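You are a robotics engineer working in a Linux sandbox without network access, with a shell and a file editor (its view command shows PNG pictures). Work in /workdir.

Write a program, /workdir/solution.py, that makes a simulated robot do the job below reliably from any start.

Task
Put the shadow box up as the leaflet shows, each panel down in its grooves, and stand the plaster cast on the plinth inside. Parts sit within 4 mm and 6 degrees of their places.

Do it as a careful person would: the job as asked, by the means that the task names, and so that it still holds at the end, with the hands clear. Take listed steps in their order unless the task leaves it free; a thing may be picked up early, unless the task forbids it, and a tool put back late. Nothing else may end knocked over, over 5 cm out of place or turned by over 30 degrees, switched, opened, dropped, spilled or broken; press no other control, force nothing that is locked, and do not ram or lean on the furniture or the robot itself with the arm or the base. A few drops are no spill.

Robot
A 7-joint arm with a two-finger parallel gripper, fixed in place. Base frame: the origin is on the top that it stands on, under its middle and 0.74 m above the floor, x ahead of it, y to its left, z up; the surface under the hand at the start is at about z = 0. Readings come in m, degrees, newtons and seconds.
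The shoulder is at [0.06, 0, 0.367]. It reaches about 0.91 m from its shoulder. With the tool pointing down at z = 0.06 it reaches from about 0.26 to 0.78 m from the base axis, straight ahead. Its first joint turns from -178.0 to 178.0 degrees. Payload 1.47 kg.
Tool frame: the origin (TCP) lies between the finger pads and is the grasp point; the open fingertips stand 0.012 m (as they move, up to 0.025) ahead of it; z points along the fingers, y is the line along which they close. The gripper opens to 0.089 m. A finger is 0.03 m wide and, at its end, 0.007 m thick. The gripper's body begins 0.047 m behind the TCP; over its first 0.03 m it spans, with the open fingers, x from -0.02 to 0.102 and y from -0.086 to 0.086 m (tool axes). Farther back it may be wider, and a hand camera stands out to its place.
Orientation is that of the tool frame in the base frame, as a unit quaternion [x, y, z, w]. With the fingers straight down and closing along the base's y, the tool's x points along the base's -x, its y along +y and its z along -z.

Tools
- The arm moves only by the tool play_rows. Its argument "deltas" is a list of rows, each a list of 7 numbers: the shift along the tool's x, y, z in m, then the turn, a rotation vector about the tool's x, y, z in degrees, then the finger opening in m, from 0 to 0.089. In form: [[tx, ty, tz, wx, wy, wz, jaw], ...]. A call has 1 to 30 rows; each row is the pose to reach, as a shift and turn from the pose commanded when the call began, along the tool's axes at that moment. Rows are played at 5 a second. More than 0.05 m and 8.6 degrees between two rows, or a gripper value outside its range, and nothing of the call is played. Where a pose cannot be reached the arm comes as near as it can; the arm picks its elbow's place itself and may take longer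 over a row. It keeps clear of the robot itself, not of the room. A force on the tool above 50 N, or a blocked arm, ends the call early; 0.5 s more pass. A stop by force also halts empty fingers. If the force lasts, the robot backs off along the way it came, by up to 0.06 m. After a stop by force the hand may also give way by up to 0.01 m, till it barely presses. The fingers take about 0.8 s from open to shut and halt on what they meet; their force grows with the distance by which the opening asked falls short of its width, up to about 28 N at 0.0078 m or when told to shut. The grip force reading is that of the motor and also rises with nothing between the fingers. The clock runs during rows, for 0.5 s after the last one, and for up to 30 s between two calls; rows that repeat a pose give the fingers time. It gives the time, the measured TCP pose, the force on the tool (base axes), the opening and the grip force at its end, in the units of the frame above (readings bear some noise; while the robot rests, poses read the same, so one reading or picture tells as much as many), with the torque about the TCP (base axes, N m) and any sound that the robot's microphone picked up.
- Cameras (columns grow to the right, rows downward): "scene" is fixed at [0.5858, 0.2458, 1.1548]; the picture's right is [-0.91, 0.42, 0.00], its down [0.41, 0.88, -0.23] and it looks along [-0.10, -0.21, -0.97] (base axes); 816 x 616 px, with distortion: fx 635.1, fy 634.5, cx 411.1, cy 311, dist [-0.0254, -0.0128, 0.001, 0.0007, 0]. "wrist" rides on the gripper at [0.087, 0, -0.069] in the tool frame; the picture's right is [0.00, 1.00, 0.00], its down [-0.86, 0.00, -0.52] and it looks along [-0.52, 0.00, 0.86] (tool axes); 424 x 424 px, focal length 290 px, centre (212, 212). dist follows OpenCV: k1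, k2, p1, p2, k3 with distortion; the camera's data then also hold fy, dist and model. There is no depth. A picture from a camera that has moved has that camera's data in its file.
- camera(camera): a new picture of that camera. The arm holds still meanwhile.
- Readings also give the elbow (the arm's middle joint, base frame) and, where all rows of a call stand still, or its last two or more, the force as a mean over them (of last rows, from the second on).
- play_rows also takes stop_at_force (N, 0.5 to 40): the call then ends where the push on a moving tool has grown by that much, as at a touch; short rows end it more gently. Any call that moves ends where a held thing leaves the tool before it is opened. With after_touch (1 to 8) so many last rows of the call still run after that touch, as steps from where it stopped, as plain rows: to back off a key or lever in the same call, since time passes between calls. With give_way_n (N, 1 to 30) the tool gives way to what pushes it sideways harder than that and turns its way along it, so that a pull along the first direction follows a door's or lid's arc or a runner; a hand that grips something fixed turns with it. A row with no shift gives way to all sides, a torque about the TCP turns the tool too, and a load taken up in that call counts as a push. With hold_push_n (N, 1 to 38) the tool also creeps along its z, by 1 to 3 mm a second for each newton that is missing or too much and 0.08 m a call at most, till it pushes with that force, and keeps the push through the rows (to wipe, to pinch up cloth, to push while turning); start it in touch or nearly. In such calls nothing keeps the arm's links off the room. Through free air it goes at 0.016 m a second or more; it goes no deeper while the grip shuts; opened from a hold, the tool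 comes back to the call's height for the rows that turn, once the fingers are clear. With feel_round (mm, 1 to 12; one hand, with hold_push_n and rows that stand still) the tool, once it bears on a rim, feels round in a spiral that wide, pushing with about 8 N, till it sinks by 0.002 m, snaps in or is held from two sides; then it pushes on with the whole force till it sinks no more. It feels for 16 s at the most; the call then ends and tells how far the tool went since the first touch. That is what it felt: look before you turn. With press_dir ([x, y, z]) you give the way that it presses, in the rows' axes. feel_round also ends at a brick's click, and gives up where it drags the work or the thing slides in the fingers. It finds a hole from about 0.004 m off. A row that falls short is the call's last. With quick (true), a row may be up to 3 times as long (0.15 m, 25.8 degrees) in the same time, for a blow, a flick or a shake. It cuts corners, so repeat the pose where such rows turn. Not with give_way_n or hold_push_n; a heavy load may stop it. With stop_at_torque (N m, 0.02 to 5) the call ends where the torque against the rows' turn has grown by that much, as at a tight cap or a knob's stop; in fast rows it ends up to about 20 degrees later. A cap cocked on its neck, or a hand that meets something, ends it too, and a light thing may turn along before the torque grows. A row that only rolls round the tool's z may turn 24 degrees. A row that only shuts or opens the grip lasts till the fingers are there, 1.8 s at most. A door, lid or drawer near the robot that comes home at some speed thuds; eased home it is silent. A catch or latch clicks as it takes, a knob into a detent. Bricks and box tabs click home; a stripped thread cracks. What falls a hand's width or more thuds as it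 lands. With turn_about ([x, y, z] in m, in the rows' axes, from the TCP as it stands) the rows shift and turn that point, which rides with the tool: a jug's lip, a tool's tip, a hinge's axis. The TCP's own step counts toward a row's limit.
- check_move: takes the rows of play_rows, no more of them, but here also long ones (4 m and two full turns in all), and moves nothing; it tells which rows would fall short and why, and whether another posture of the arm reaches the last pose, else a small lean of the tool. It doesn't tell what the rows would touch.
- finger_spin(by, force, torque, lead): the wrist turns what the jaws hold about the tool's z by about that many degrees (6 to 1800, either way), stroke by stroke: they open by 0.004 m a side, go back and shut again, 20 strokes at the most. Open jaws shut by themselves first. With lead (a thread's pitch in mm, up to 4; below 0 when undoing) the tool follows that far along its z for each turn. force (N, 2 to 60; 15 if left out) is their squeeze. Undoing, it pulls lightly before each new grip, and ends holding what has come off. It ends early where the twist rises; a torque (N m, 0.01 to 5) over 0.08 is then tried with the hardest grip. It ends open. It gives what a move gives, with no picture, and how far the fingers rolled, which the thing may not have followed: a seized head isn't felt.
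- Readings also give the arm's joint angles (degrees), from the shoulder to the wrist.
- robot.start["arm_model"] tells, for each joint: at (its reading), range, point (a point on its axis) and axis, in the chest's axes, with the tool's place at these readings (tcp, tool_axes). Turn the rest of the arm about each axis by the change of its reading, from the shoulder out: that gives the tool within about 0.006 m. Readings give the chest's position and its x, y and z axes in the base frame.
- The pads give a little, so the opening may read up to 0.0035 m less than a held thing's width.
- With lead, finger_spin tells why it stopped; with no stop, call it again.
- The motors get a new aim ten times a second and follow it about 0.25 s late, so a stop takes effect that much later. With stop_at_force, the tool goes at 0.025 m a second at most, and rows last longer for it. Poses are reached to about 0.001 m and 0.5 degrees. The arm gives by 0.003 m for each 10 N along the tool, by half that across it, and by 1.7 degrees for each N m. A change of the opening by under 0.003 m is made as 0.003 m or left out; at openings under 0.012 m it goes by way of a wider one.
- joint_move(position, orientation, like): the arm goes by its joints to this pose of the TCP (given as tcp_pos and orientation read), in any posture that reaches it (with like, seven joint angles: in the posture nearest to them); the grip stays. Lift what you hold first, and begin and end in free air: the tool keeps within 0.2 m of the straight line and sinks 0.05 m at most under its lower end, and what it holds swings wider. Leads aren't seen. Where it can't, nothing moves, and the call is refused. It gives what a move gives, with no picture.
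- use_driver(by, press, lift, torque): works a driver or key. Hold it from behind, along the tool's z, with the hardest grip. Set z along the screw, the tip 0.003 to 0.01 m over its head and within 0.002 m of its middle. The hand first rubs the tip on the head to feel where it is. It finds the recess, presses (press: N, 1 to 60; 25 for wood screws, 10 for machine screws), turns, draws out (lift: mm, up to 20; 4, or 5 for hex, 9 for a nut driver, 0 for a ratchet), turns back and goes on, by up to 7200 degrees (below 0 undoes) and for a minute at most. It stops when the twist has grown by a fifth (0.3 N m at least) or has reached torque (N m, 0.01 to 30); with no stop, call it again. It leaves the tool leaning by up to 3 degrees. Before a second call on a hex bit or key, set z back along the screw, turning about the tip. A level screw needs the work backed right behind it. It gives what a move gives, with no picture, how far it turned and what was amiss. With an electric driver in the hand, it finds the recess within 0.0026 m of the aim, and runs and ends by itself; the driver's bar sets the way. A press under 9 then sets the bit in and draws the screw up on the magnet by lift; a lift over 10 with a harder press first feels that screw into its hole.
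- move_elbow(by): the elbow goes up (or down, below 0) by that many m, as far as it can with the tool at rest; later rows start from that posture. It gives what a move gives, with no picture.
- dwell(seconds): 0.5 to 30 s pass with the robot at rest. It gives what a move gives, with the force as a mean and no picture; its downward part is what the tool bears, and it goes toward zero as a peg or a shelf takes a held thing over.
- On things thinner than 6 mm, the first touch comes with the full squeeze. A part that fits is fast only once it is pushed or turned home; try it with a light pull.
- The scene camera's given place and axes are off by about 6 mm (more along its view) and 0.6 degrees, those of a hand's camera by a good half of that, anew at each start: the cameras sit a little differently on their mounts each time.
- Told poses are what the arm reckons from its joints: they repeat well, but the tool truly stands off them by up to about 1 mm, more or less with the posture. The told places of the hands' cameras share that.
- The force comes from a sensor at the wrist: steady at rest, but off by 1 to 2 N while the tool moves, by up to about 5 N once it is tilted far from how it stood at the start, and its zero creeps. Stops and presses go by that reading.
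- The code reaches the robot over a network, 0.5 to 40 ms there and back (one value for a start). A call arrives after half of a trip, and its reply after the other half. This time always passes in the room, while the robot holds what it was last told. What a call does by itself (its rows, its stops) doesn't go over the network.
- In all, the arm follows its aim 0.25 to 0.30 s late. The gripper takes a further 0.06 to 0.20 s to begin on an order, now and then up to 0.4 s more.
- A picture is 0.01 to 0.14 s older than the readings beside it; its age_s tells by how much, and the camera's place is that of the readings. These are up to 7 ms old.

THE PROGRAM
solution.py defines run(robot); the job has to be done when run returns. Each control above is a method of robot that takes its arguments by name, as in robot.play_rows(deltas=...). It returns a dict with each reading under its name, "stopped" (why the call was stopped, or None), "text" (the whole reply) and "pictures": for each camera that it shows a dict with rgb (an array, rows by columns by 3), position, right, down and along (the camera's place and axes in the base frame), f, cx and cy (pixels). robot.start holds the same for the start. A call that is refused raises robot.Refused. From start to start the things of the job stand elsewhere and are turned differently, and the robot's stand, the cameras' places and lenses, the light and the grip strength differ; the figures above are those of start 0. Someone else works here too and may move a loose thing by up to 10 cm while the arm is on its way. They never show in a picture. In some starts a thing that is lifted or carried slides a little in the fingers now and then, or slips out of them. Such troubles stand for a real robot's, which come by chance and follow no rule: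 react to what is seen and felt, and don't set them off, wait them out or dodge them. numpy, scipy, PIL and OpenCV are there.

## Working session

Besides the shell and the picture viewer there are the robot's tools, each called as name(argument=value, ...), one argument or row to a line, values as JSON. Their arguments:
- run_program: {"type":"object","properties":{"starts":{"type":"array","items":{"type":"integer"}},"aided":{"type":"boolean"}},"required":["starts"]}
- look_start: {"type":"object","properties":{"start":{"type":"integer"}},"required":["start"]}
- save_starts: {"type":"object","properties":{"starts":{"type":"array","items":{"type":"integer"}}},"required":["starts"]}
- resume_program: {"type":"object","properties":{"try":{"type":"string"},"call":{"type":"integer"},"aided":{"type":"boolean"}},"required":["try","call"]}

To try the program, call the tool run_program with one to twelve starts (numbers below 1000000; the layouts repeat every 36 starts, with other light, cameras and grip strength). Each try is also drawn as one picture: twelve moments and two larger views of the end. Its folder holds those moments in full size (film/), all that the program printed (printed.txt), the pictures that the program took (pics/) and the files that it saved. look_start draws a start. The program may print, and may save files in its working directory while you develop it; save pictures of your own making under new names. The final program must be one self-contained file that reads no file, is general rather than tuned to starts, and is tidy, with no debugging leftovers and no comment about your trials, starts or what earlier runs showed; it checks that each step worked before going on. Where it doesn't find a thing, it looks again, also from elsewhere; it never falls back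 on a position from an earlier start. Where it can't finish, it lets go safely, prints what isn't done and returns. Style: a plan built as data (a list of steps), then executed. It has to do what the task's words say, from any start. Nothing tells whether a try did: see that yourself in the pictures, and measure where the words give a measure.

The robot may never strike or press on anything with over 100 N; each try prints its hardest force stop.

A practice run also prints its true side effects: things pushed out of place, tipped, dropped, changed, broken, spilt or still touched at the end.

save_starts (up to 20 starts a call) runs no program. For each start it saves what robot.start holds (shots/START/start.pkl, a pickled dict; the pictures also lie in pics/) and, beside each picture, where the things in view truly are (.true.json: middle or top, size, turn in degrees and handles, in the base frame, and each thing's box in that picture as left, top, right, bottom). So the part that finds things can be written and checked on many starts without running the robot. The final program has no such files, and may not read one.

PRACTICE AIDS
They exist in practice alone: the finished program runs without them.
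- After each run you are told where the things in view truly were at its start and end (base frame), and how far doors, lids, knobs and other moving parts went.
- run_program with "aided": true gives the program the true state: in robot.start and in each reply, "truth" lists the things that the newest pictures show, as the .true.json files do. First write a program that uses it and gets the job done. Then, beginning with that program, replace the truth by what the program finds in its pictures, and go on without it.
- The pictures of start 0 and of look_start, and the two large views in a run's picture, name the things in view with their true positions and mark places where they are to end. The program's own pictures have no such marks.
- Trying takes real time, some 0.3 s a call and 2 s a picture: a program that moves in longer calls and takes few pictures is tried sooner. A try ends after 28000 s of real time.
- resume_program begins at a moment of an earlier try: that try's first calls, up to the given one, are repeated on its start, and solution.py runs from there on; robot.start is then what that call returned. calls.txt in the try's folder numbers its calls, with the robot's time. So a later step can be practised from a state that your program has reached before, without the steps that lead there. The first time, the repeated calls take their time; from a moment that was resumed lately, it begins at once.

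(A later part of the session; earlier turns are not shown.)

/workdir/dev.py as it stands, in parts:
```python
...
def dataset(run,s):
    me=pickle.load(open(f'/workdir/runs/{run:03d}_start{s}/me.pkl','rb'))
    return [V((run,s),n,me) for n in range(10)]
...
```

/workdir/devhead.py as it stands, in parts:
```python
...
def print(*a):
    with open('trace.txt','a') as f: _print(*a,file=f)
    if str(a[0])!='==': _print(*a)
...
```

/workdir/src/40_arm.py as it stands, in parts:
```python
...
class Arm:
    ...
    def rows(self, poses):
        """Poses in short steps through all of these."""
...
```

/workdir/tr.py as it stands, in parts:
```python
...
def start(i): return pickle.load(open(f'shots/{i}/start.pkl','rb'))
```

run_program(
  starts=[1043,1050,1057,1064,1071,1078],
)

```text
start 1043: the program ran to its end; ended at 491 s after 309 calls; force stops 0; side effects: none; picture: runs/073_start1043/film.png
truly, at the start (base frame, m): stage floor middle [0.352, -0.227, 0.014], turned -105.0 degrees; corner post middle [0.46, -0.627, 0.099], turned 90.0 degrees; corner post middle [0.33, -0.627, 0.099], turned 90.0 degrees; end post middle [0.395, -0.627, 0.099], turned 90.0 degrees; end post middle [0.265, -0.627, 0.099], turned 90.0 degrees; back panel middle [0.315, 0.158, 0.083], turned 180.0 degrees; side panel middle [0.315, 0.068, 0.083], turned 180.0 degrees; side panel middle [0.315, -0.022, 0.083], turned 180.0 degrees; tie rail middle [0.361, -0.565, 0.011], turned 180.0 degrees; tie rail middle [0.519, -0.455, 0.005], turned 87.0 degrees; roof shade middle [0.341, -0.433, 0.017], turned 180.0 degrees; turning plinth middle [0.485, 0.023, 0.017], turned -76.0 degrees; plaster cast middle [0.153, 0.264, 0.023], turned 124.0 degrees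; parts board middle [0.355, 0.07, 0.014], turned 90.0 degrees
truly, at the end (base frame, m): stage floor middle [0.352, -0.227, 0.014], turned -105.0 degrees; corner post middle [0.392, -0.353, 0.096], turned 164.0 degrees; corner post middle [0.451, -0.141, 0.096], turned -105.0 degrees; end post middle [0.253, -0.314, 0.096], turned 75.0 degrees; end post middle [0.311, -0.102, 0.096], turned 74.0 degrees; back panel middle [0.421, -0.247, 0.093], turned 74.0 degrees; side panel middle [0.382, -0.122, 0.093], turned 165.0 degrees; side panel middle [0.323, -0.333, 0.093], turned 165.0 degrees; tie rail middle [0.381, -0.122, 0.173], turned 164.0 degrees; tie rail middle [0.323, -0.334, 0.173], turned -15.0 degrees; roof shade middle [0.406, -0.243, 0.181], turned -106.0 degrees; turning plinth middle [0.34, -0.224, 0.029], turned -121.0 degrees; plaster cast middle [0.34, -0.225, 0.08], turned 166.0 degrees; parts board middle [0.341, -0.523, 0.011], turned 90.0 degrees

start 1050: the program ran to its end; ended at 477 s after 292 calls; force stops 0; side effects: none; picture: runs/073_start1050/film.png
truly, at the start (base frame, m): stage floor middle [0.368, -0.227, 0.014], turned -23.0 degrees; corner post middle [0.492, -0.634, 0.099], turned 90.0 degrees; corner post middle [0.362, -0.634, 0.099], turned 90.0 degrees; end post middle [0.427, -0.634, 0.099], turned 90.0 degrees; end post middle [0.297, -0.633, 0.099], turned 90.0 degrees; back panel middle [0.33, 0.151, 0.083], turned 179.0 degrees; side panel middle [0.329, 0.061, 0.083], turned 179.0 degrees; side panel middle [0.328, -0.029, 0.083], turned 179.0 degrees; tie rail middle [0.363, -0.573, 0.011], turned 165.0 degrees; tie rail middle [0.392, -0.516, 0.011], turned 180.0 degrees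; roof shade middle [0.373, -0.44, 0.017], turned 180.0 degrees; turning plinth middle [0.456, -0.029, 0.017], turned -143.0 degrees; plaster cast middle [0.501, 0.117, 0.052], turned -31.0 degrees; parts board middle [0.369, 0.063, 0.014], turned 89.0 degrees
truly, at the end (base frame, m): stage floor middle [0.368, -0.227, 0.014], turned -23.0 degrees; corner post middle [0.497, -0.204, 0.096], turned -113.0 degrees; corner post middle [0.294, -0.118, 0.096], turned -22.0 degrees; end post middle [0.44, -0.337, 0.096], turned 157.0 degrees; end post middle [0.238, -0.251, 0.096], turned 157.0 degrees; back panel middle [0.396, -0.162, 0.093], turned 157.0 degrees; side panel middle [0.266, -0.185, 0.093], turned 67.0 degrees; side panel middle [0.468, -0.271, 0.093], turned -113.0 degrees; tie rail middle [0.469, -0.271, 0.173], turned 67.0 degrees; tie rail middle [0.266, -0.185, 0.173], turned -113.0 degrees; roof shade middle [0.39, -0.177, 0.181], turned -23.0 degrees; turning plinth middle [0.363, -0.238, 0.029], turned 104.0 degrees; plaster cast middle [0.363, -0.238, 0.08], turned -54.0 degrees; parts board middle [0.369, 0.058, 0.014], turned 90.0 degrees

start 1057: the program ran to its end; ended at 524 s after 332 calls; force stops 0; side effects: none; picture: runs/073_start1057/film.png
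truly, at the start (base frame, m): stage floor middle [0.439, 0.111, 0.014], turned 87.0 degrees; corner post middle [0.793, -0.144, 0.099], turned 130.0 degrees; corner post middle [0.693, -0.228, 0.099], turned 130.0 degrees; end post middle [0.743, -0.186, 0.099], turned 130.0 degrees; end post middle [0.643, -0.269, 0.099], turned 130.0 degrees; back panel middle [0.114, 0.343, 0.083], turned -134.0 degrees; side panel middle [0.179, 0.28, 0.083], turned -134.0 degrees; side panel middle [0.243, 0.217, 0.083], turned -134.0 degrees; tie rail middle [0.579, -0.245, 0.011], turned -133.0 degrees; tie rail middle [0.544, -0.212, 0.011], turned 41.0 degrees; roof shade middle [0.576, -0.072, 0.017], turned -140.0 degrees; turning plinth middle [0.378, 0.34, 0.017], turned 146.0 degrees; plaster cast middle [0.228, 0.443, 0.052], turned 59.0 degrees; leaflet middle [0.32, -0.316, 0.133], turned 140.0 degrees; parts board middle [0.634, -0.141, 0.011], turned 130.0 degrees
truly, at the end (base frame, m): stage floor middle [0.439, 0.111, 0.014], turned 87.0 degrees; corner post middle [0.373, 0.225, 0.096], turned -4.0 degrees; corner post middle [0.361, 0.005, 0.096], turned 87.0 degrees; end post middle [0.517, 0.217, 0.096], turned -93.0 degrees; end post middle [0.505, -0.002, 0.096], turned -93.0 degrees; back panel middle [0.367, 0.115, 0.093], turned -93.0 degrees; side panel middle [0.434, 0.002, 0.093], turned 177.0 degrees; side panel middle [0.446, 0.221, 0.093], turned -3.0 degrees; tie rail middle [0.433, 0.002, 0.173], turned -3.0 degrees; tie rail middle [0.445, 0.221, 0.173], turned 177.0 degrees; roof shade middle [0.384, 0.115, 0.181], turned 87.0 degrees; turning plinth middle [0.451, 0.111, 0.029], turned -53.0 degrees; plaster cast middle [0.451,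 0.112, 0.08], turned -168.0 degrees; parts board middle [0.205, 0.31, 0.014], turned 136.0 degrees
left tie rail: the tie rail slipped out of the fingers

start 1064: the program ran to its end; ended at 477 s after 296 calls; force stops 0; side effects: none; picture: runs/073_start1064/film.png
truly, at the start (base frame, m): stage floor middle [0.369, -0.201, 0.014], turned -176.0 degrees; corner post middle [0.484, -0.624, 0.099], turned 88.0 degrees; corner post middle [0.354, -0.62, 0.099], turned 88.0 degrees; end post middle [0.419, -0.622, 0.099], turned 88.0 degrees; end post middle [0.289, -0.618, 0.099], turned 88.0 degrees; back panel middle [0.315, 0.158, 0.083], turned 180.0 degrees; side panel middle [0.315, 0.068, 0.083], turned 180.0 degrees; side panel middle [0.315, -0.022, 0.083], turned 180.0 degrees; tie rail middle [0.372, -0.517, 0.011], turned 161.0 degrees; tie rail middle [0.2, -0.566, 0.01], turned 65.0 degrees; roof shade middle [0.369, -0.426, 0.017], turned 178.0 degrees; turning plinth middle [0.52, 0.019, 0.016], turned 53.0 degrees; plaster cast middle [0.478, 0.154, 0.052], turned 28.0 degrees; leaflet middle [0.008, -0.412, 0.133], turned 86.0 degrees; parts board middle [0.366, -0.516, 0.011], turned 88.0 degrees
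truly, at the end (base frame, m): stage floor middle [0.369, -0.201, 0.014], turned -176.0 degrees; corner post middle [0.264, -0.28, 0.096], turned 94.0 degrees; corner post middle [0.484, -0.266, 0.096], turned -176.0 degrees; end post middle [0.255, -0.136, 0.096], turned 3.0 degrees; end post middle [0.474, -0.122, 0.096], turned 4.0 degrees; back panel middle [0.375, -0.273, 0.093], turned 4.0 degrees; side panel middle [0.479, -0.195, 0.093], turned 94.0 degrees; side panel middle [0.26, -0.208, 0.093], turned 94.0 degrees; tie rail middle [0.48, -0.194, 0.173], turned -86.0 degrees; tie rail middle [0.26, -0.208, 0.173], turned -86.0 degrees; roof shade middle [0.374, -0.257, 0.181], turned -176.0 degrees; turning plinth middle [0.369, -0.189, 0.029], turned -53.0 degrees; plaster cast middle [0.369, -0.19, 0.08], turned -118.0 degrees; parts board middle [0.366, -0.516, 0.011], turned 88.0 degrees; leaflet middle [0.008, -0.412, 0.133], turned 86.0 degrees

start 1071: the program ran to its end; ended at 516 s after 308 calls; force stops 0; side effects: none; picture: runs/073_start1071/film.png
truly, at the start (base frame, m): stage floor middle [0.393, -0.178, 0.014], turned 90.0 degrees; corner post middle [0.463, -0.618, 0.099], turned 81.0 degrees; corner post middle [0.335, -0.597, 0.099], turned 81.0 degrees; end post middle [0.399, -0.607, 0.099], turned 81.0 degrees; end post middle [0.27, -0.587, 0.099], turned 81.0 degrees; back panel middle [0.324, 0.228, 0.083], turned 177.0 degrees; side panel middle [0.319, 0.138, 0.083], turned 177.0 degrees; side panel middle [0.315, 0.048, 0.083], turned 177.0 degrees; tie rail middle [0.323, -0.532, 0.011], turned -175.0 degrees; tie rail middle [0.383, -0.485, 0.011], turned 171.0 degrees; roof shade middle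 [0.376, -0.407, 0.017], turned 171.0 degrees; turning plinth middle [0.522, 0.081, 0.015], turned -105.0 degrees; plaster cast middle [0.507, 0.002, 0.052], turned 108.0 degrees; parts board middle [0.361, -0.496, 0.011], turned 81.0 degrees; leaflet middle [0.024, -0.398, 0.133], turned 96.0 degrees
truly, at the end (base frame, m): stage floor middle [0.393, -0.178, 0.014], turned 90.0 degrees; corner post middle [0.321, -0.067, 0.096], turned 0.0 degrees; corner post middle [0.321, -0.287, 0.096], turned 90.0 degrees; end post middle [0.465, -0.288, 0.096], turned -90.0 degrees; end post middle [0.465, -0.068, 0.096], turned -90.0 degrees; back panel middle [0.321, -0.177, 0.093], turned 90.0 degrees; side panel middle [0.393, -0.288, 0.093], turned 0.0 degrees; tie rail middle [0.392, -0.287, 0.173], turned 0.0 degrees; tie rail middle [0.394, -0.067, 0.173], turned 180.0 degrees; roof shade middle [0.337, -0.177, 0.181], turned 90.0 degrees; turning plinth middle [0.405, -0.177, 0.029], turned 66.0 degrees; plaster cast middle [0.405, -0.177, 0.08], turned -164.0 degrees; parts board middle [0.359, 0.133, 0.014], turned 87.0 degrees

start 1078: the program ran to its end; ended at 555 s after 324 calls; force stops 0; side effects: none; picture: runs/073_start1078/film.png
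truly, at the start (base frame, m): stage floor middle [0.369, 0.082, 0.014], turned 67.0 degrees; corner post middle [0.789, -0.157, 0.099], turned 121.0 degrees; corner post middle [0.678, -0.224, 0.099], turned 121.0 degrees; end post middle [0.733, -0.19, 0.099], turned 121.0 degrees; end post middle [0.622, -0.257, 0.099], turned 121.0 degrees; back panel middle [0.095, 0.373, 0.083], turned -139.0 degrees; side panel middle [0.154, 0.305, 0.083], turned -139.0 degrees; side panel middle [0.214, 0.237, 0.083], turned -139.0 degrees; tie rail middle [0.615, -0.2, 0.011], turned 30.0 degrees; tie rail middle [0.668, -0.122, 0.011], turned -148.0 degrees; roof shade middle [0.586, -0.052, 0.017], turned -149.0 degrees; turning plinth middle [0.349, 0.352, 0.017], turned 117.0 degrees; plaster cast middle [0.077, 0.302, 0.052], turned 36.0 degrees; parts board middle [0.183, 0.333, 0.014], turned 131.0 degrees
truly, at the end (base frame, m): stage floor middle [0.369, 0.082, 0.014], turned 67.0 degrees; corner post middle [0.346, 0.212, 0.096], turned -24.0 degrees; corner post middle [0.258, 0.01, 0.096], turned 67.0 degrees; end post middle [0.478, 0.154, 0.096], turned -113.0 degrees; end post middle [0.391, -0.047, 0.096], turned -113.0 degrees; back panel middle [0.302, 0.111, 0.093], turned -113.0 degrees; side panel middle [0.326, -0.019, 0.093], turned 157.0 degrees; side panel middle [0.412, 0.183, 0.093], turned -24.0 degrees; tie rail middle [0.412, 0.183, 0.173], turned 157.0 degrees; tie rail middle [0.325, -0.018, 0.173], turned 157.0 degrees; roof shade middle [0.317, 0.105, 0.181], turned 67.0 degrees; turning plinth middle [0.38, 0.077, 0.029], turned 3.0 degrees; plaster cast middle [0.381, 0.078, 0.08], turned 132.0 degrees; parts board middle [0.183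, 0.333, 0.014], turned 131.0 degrees
```

```bash
cd /workdir && cat > ends.py <<'E'
# ends.py run start... : the last wrist pictures of the program that show the finished box, and the scene at the end
import sys,glob,cv2,numpy as np
run=int(sys.argv[1]); rows=[]
for s in sys.argv[2:]:
    d=f'runs/{run:03d}_start{s}'; w=sorted(glob.glob(d+'/pics/*wrist*.png')); f=sorted(glob.glob(d+'/film/*.png'))
    ims=[cv2.imread(p) for p in (w[-7],w[-2],f[-1])]
    ims=[cv2.resize(i,(int(i.shape[1]*400/i.shape[0]),400)) for i in ims]
    r=np.hstack(ims); r=np.uint8(255*(r/255.)**0.75); cv2.putText(r,s,(5,22),0,0.8,(0,255,255),2); rows.append(r)
cv2.imwrite('o.png',np.vstack(rows))
E
python ends.py 72 1001 1015 1029
```

```text
(no output)
```

View /workdir/o.png

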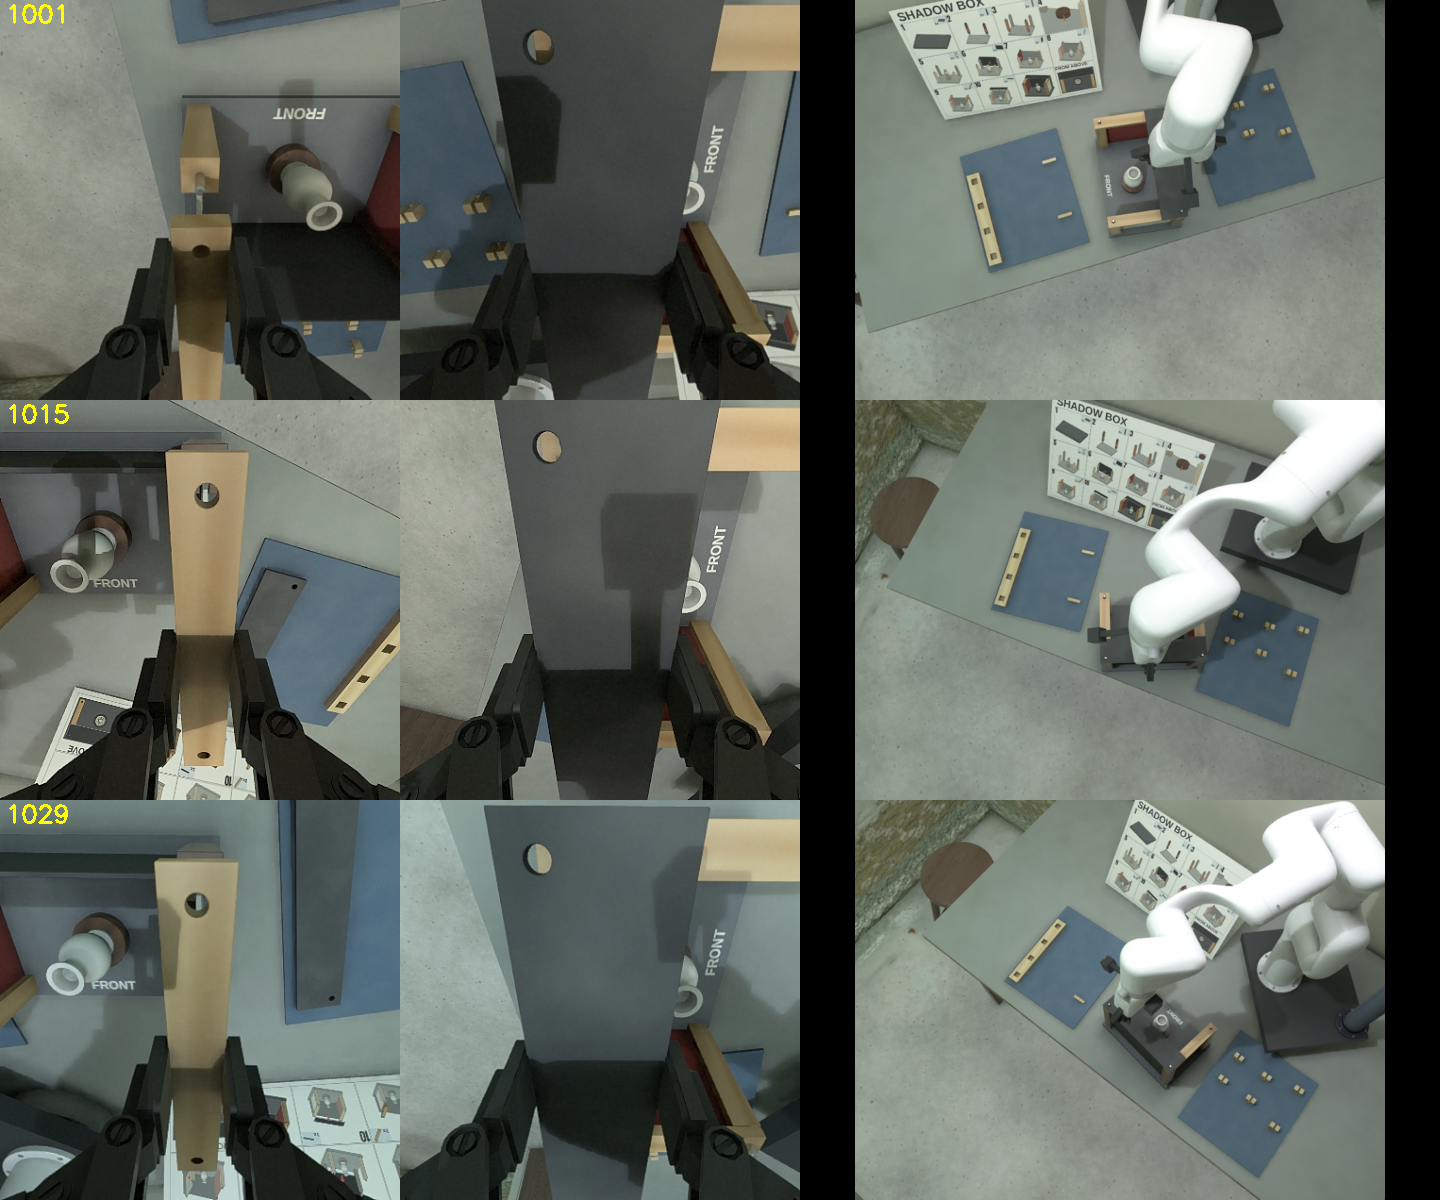

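```bash
cd /workdir && md5sum solution.py && wc -l solution.py && ls runs | tail -14 && cat ends.py && for s in 072_start1015 072_start1029 073_start1071; do echo == $s; ls runs/$s/pics | grep png | tail -22 | tr '\n' ' '; echo; tail -30 runs/$s/printed.txt; done
```

```text
3453a45adbd478aa4c39d68432116daf  solution.py
2117 solution.py
071_start431
071_start432
072_start1001
072_start1008
072_start1015
072_start1022
072_start1029
072_start1036
073_start1043
073_start1050
073_start1057
073_start1064
073_start1071
073_start1078
# ends.py run start... : the last wrist pictures of the program that show the finished box, and the scene at the end
import sys,glob,cv2,numpy as np
run=int(sys.argv[1]); rows=[]
for s in sys.argv[2:]:
    d=f'runs/{run:03d}_start{s}'; w=sorted(glob.glob(d+'/pics/*wrist*.png')); f=sorted(glob.glob(d+'/film/*.png'))
    ims=[cv2.imread(p) for p in (w[-7],w[-2],f[-1])]
    ims=[cv2.resize(i,(int(i.shape[1]*400/i.shape[0]),400)) for i in ims]
    r=np.hstack(ims); r=np.uint8(255*(r/255.)**0.75); cv2.putText(r,s,(5,22),0,0.8,(0,255,255),2); rows.append(r)
cv2.imwrite('o.png',np.vstack(rows))
== 072_start1015
228_wrist.png 235_wrist.png 243_wrist.png 248_wrist.png 251_wrist.png 257_wrist.png 265_wrist.png 269_wrist.png 273_wrist.png 276_wrist.png 281_wrist.png 289_wrist.png 292_wrist.png 295_wrist.png 298_wrist.png 302_wrist.png 310_wrist.png 313_wrist.png 316_wrist.png 319_wrist.png 324_wrist.png 331_wrist.png 
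== 072_start1029
255_wrist.png 261_wrist.png 269_wrist.png 273_wrist.png 276_wrist.png 282_wrist.png 291_wrist.png 295_wrist.png 298_wrist.png 302_wrist.png 307_wrist.png 315_wrist.png 318_wrist.png 321_wrist.png 324_wrist.png 328_wrist.png 336_wrist.png 339_wrist.png 342_wrist.png 345_wrist.png 349_wrist.png 357_wrist.png 
== 073_start1071
247_wrist.png 255_wrist.png 259_wrist.png 263_wrist.png 269_wrist.png 277_wrist.png 281_wrist.png 284_wrist.png 287_wrist.png 293_wrist.png 300_wrist.png 303_wrist.png 306_wrist.png 310_wrist.png 315_wrist.png 322_wrist.png 326_wrist.png 329_wrist.png 332_wrist.png 337_wrist.png 340_wrist.png 347_wrist.png 
```

```bash
cd /workdir && cat > hid.py <<'E'
import glob,cv2,numpy as np
rows=[]
for s in ('072_start1015','072_start1029','073_start1071'):
    w=sorted(glob.glob(f'runs/{s}/pics/*wrist*.png'))
    ims=[]
    for k in (-17,-16,-12,-11,-6):
        i=cv2.imread(w[k]); i=np.uint8(255*(i/255.)**0.8)
        cv2.putText(i,s[-4:]+' '+w[k].split('/')[-1][:3],(5,22),0,0.7,(0,255,255),2); ims.append(i)
    rows.append(np.hstack(ims))
cv2.imwrite('o.png',np.vstack(rows))
E
python hid.py; ls runs/073_start1071 runs/073_start1071/film
```

```text
runs/073_start1071:
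calls.txt
film
film.png
pics
printed.txt
solution.py

runs/073_start1071/film:
00_0s.png
01_24s.png
02_43s.png
03_97s.png
04_122s.png
05_152s.png
06_183s.png
07_233s.png
08_293s.png
09_363s.png
10_429s.png
11_516s.png
```

View /workdir/o.png

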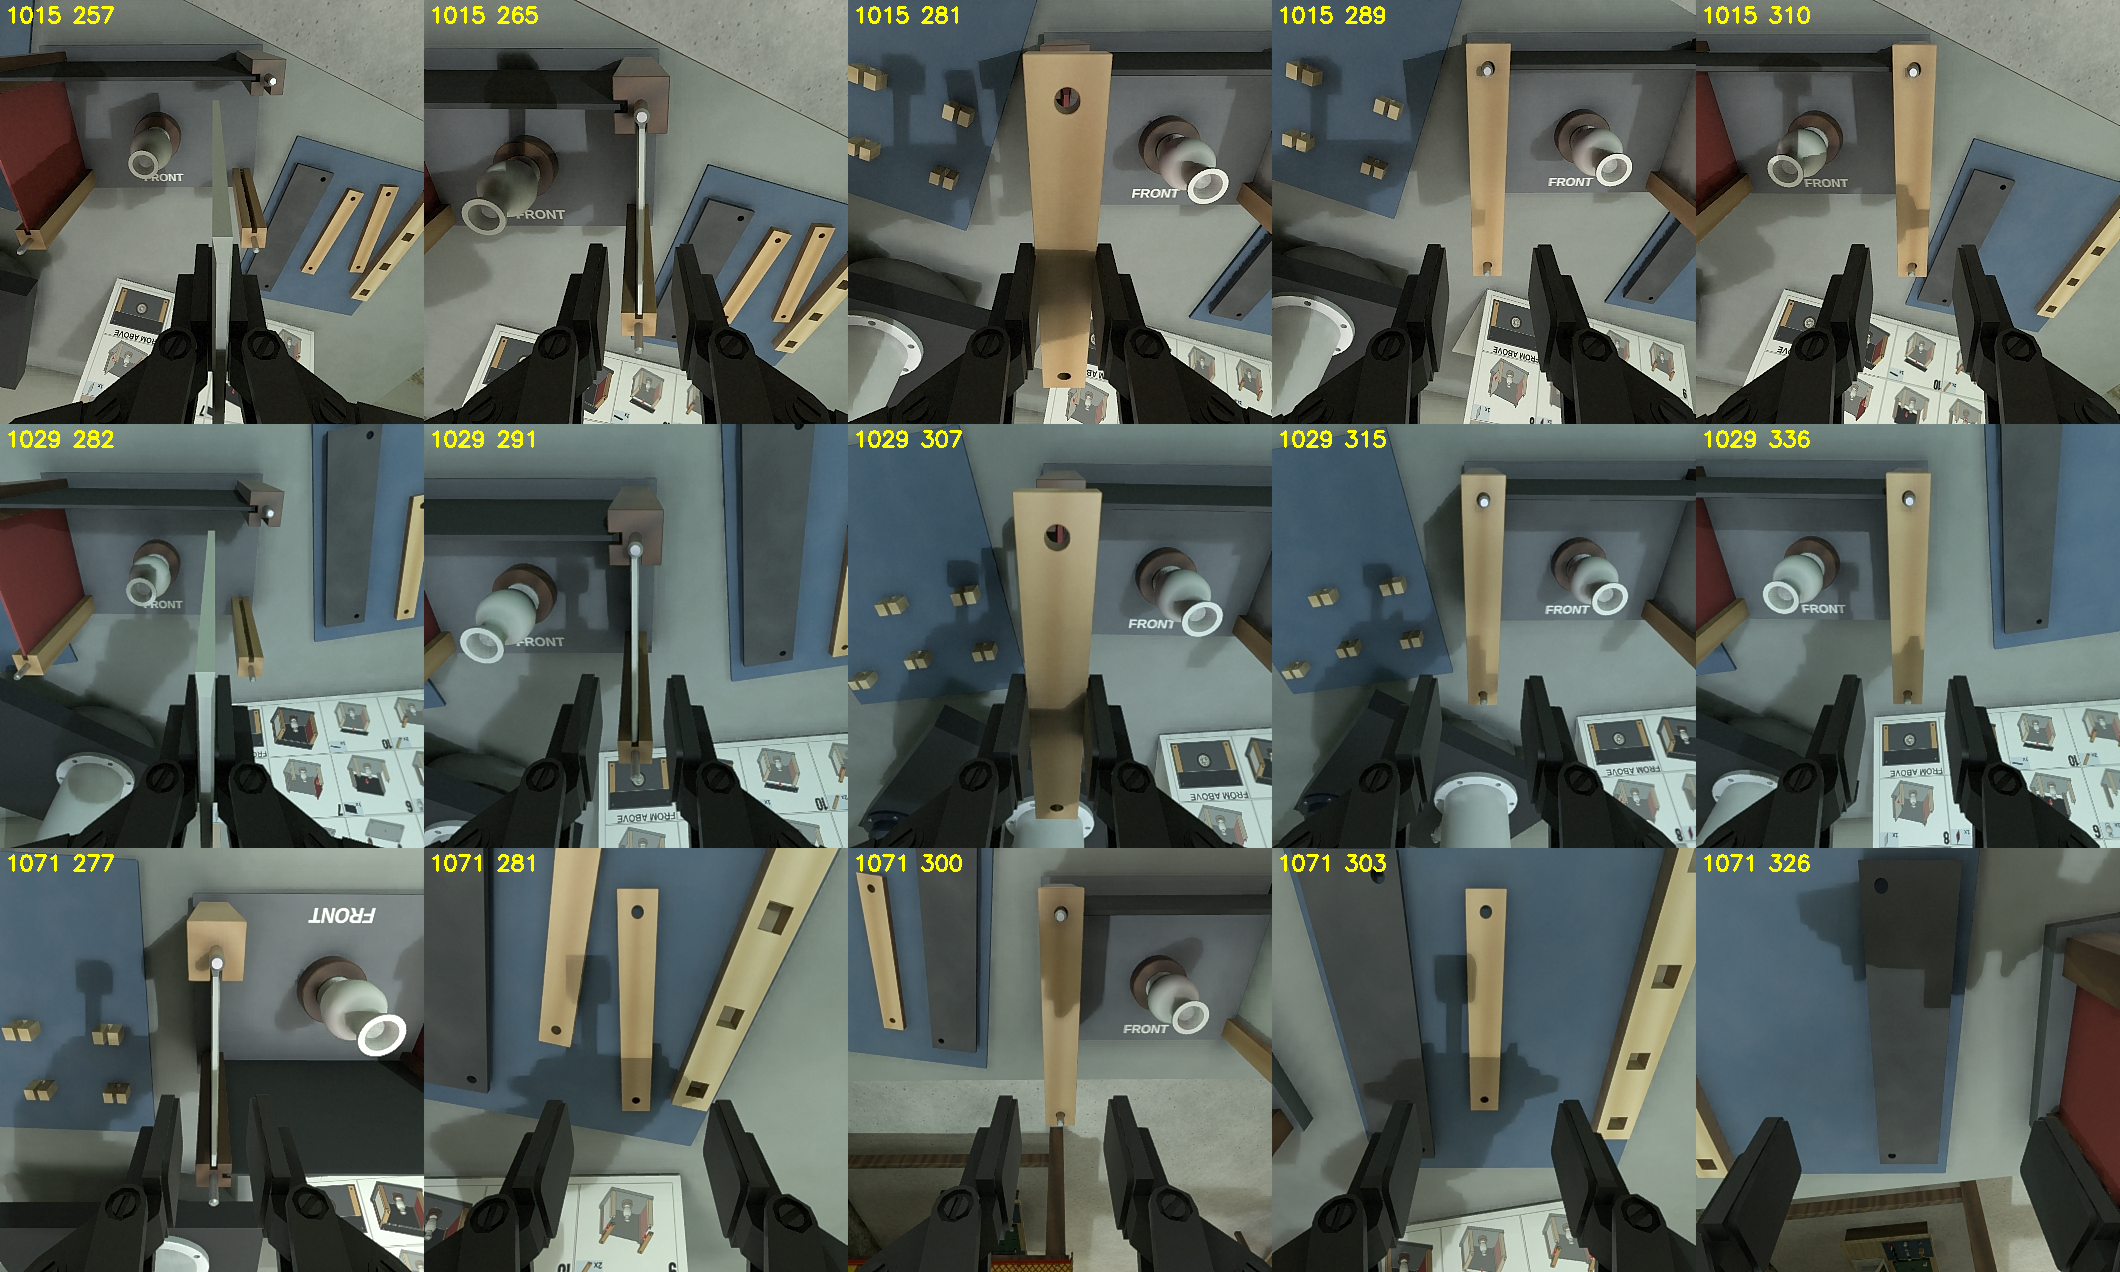

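```bash
cd /workdir && md5sum solution.py runs/072_start1001/solution.py runs/073_start1078/solution.py && python -c "import ast;ast.parse(open('solution.py').read());print('parses')" && grep -nE "^import|^from" solution.py && echo '--- file access / aids / leftovers:' && grep -nE "open\(|imread|imwrite|pickle|np\.load|np\.save|truth|TRACE|DEBUG|TODO|trial|earlier run|start [0-9]" solution.py; echo '--- prints:'; grep -n "print(" solution.py; echo '--- printed in the last tries:'; for d in runs/072_* runs/073_*; do echo "$d: $(cat $d/printed.txt | tr '\n' '|')"; done
```

```text
3453a45adbd478aa4c39d68432116daf  solution.py
3453a45adbd478aa4c39d68432116daf  runs/072_start1001/solution.py
3453a45adbd478aa4c39d68432116daf  runs/073_start1078/solution.py
parses
6:import contextlib
7:import functools
8:import itertools
10:import cv2
11:import numpy as np
12:from scipy.ndimage import gaussian_filter1d, maximum_filter1d
13:from scipy.spatial import ConvexHull, cKDTree
14:from scipy.spatial.distance import cdist
15:from scipy.spatial.transform import Rotation
--- file access / aids / leftovers:
--- prints:
2096:                print(f"{step.name}: {trouble}")
2114:        print(f"stopped: {trouble}")
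2117:        print(f"not done: {step.name}")
--- printed in the last tries:
runs/072_start1001: right tie rail: the tie rail has been moved|
runs/072_start1008: 
runs/072_start1015: 
runs/072_start1022: back right post: the corner post slipped out of the fingers|
runs/072_start1029: 
runs/072_start1036: 
runs/073_start1043: 
runs/073_start1050: 
runs/073_start1057: left tie rail: the tie rail slipped out of the fingers|
runs/073_start1064: 
runs/073_start1071: 
runs/073_start1078: 
```

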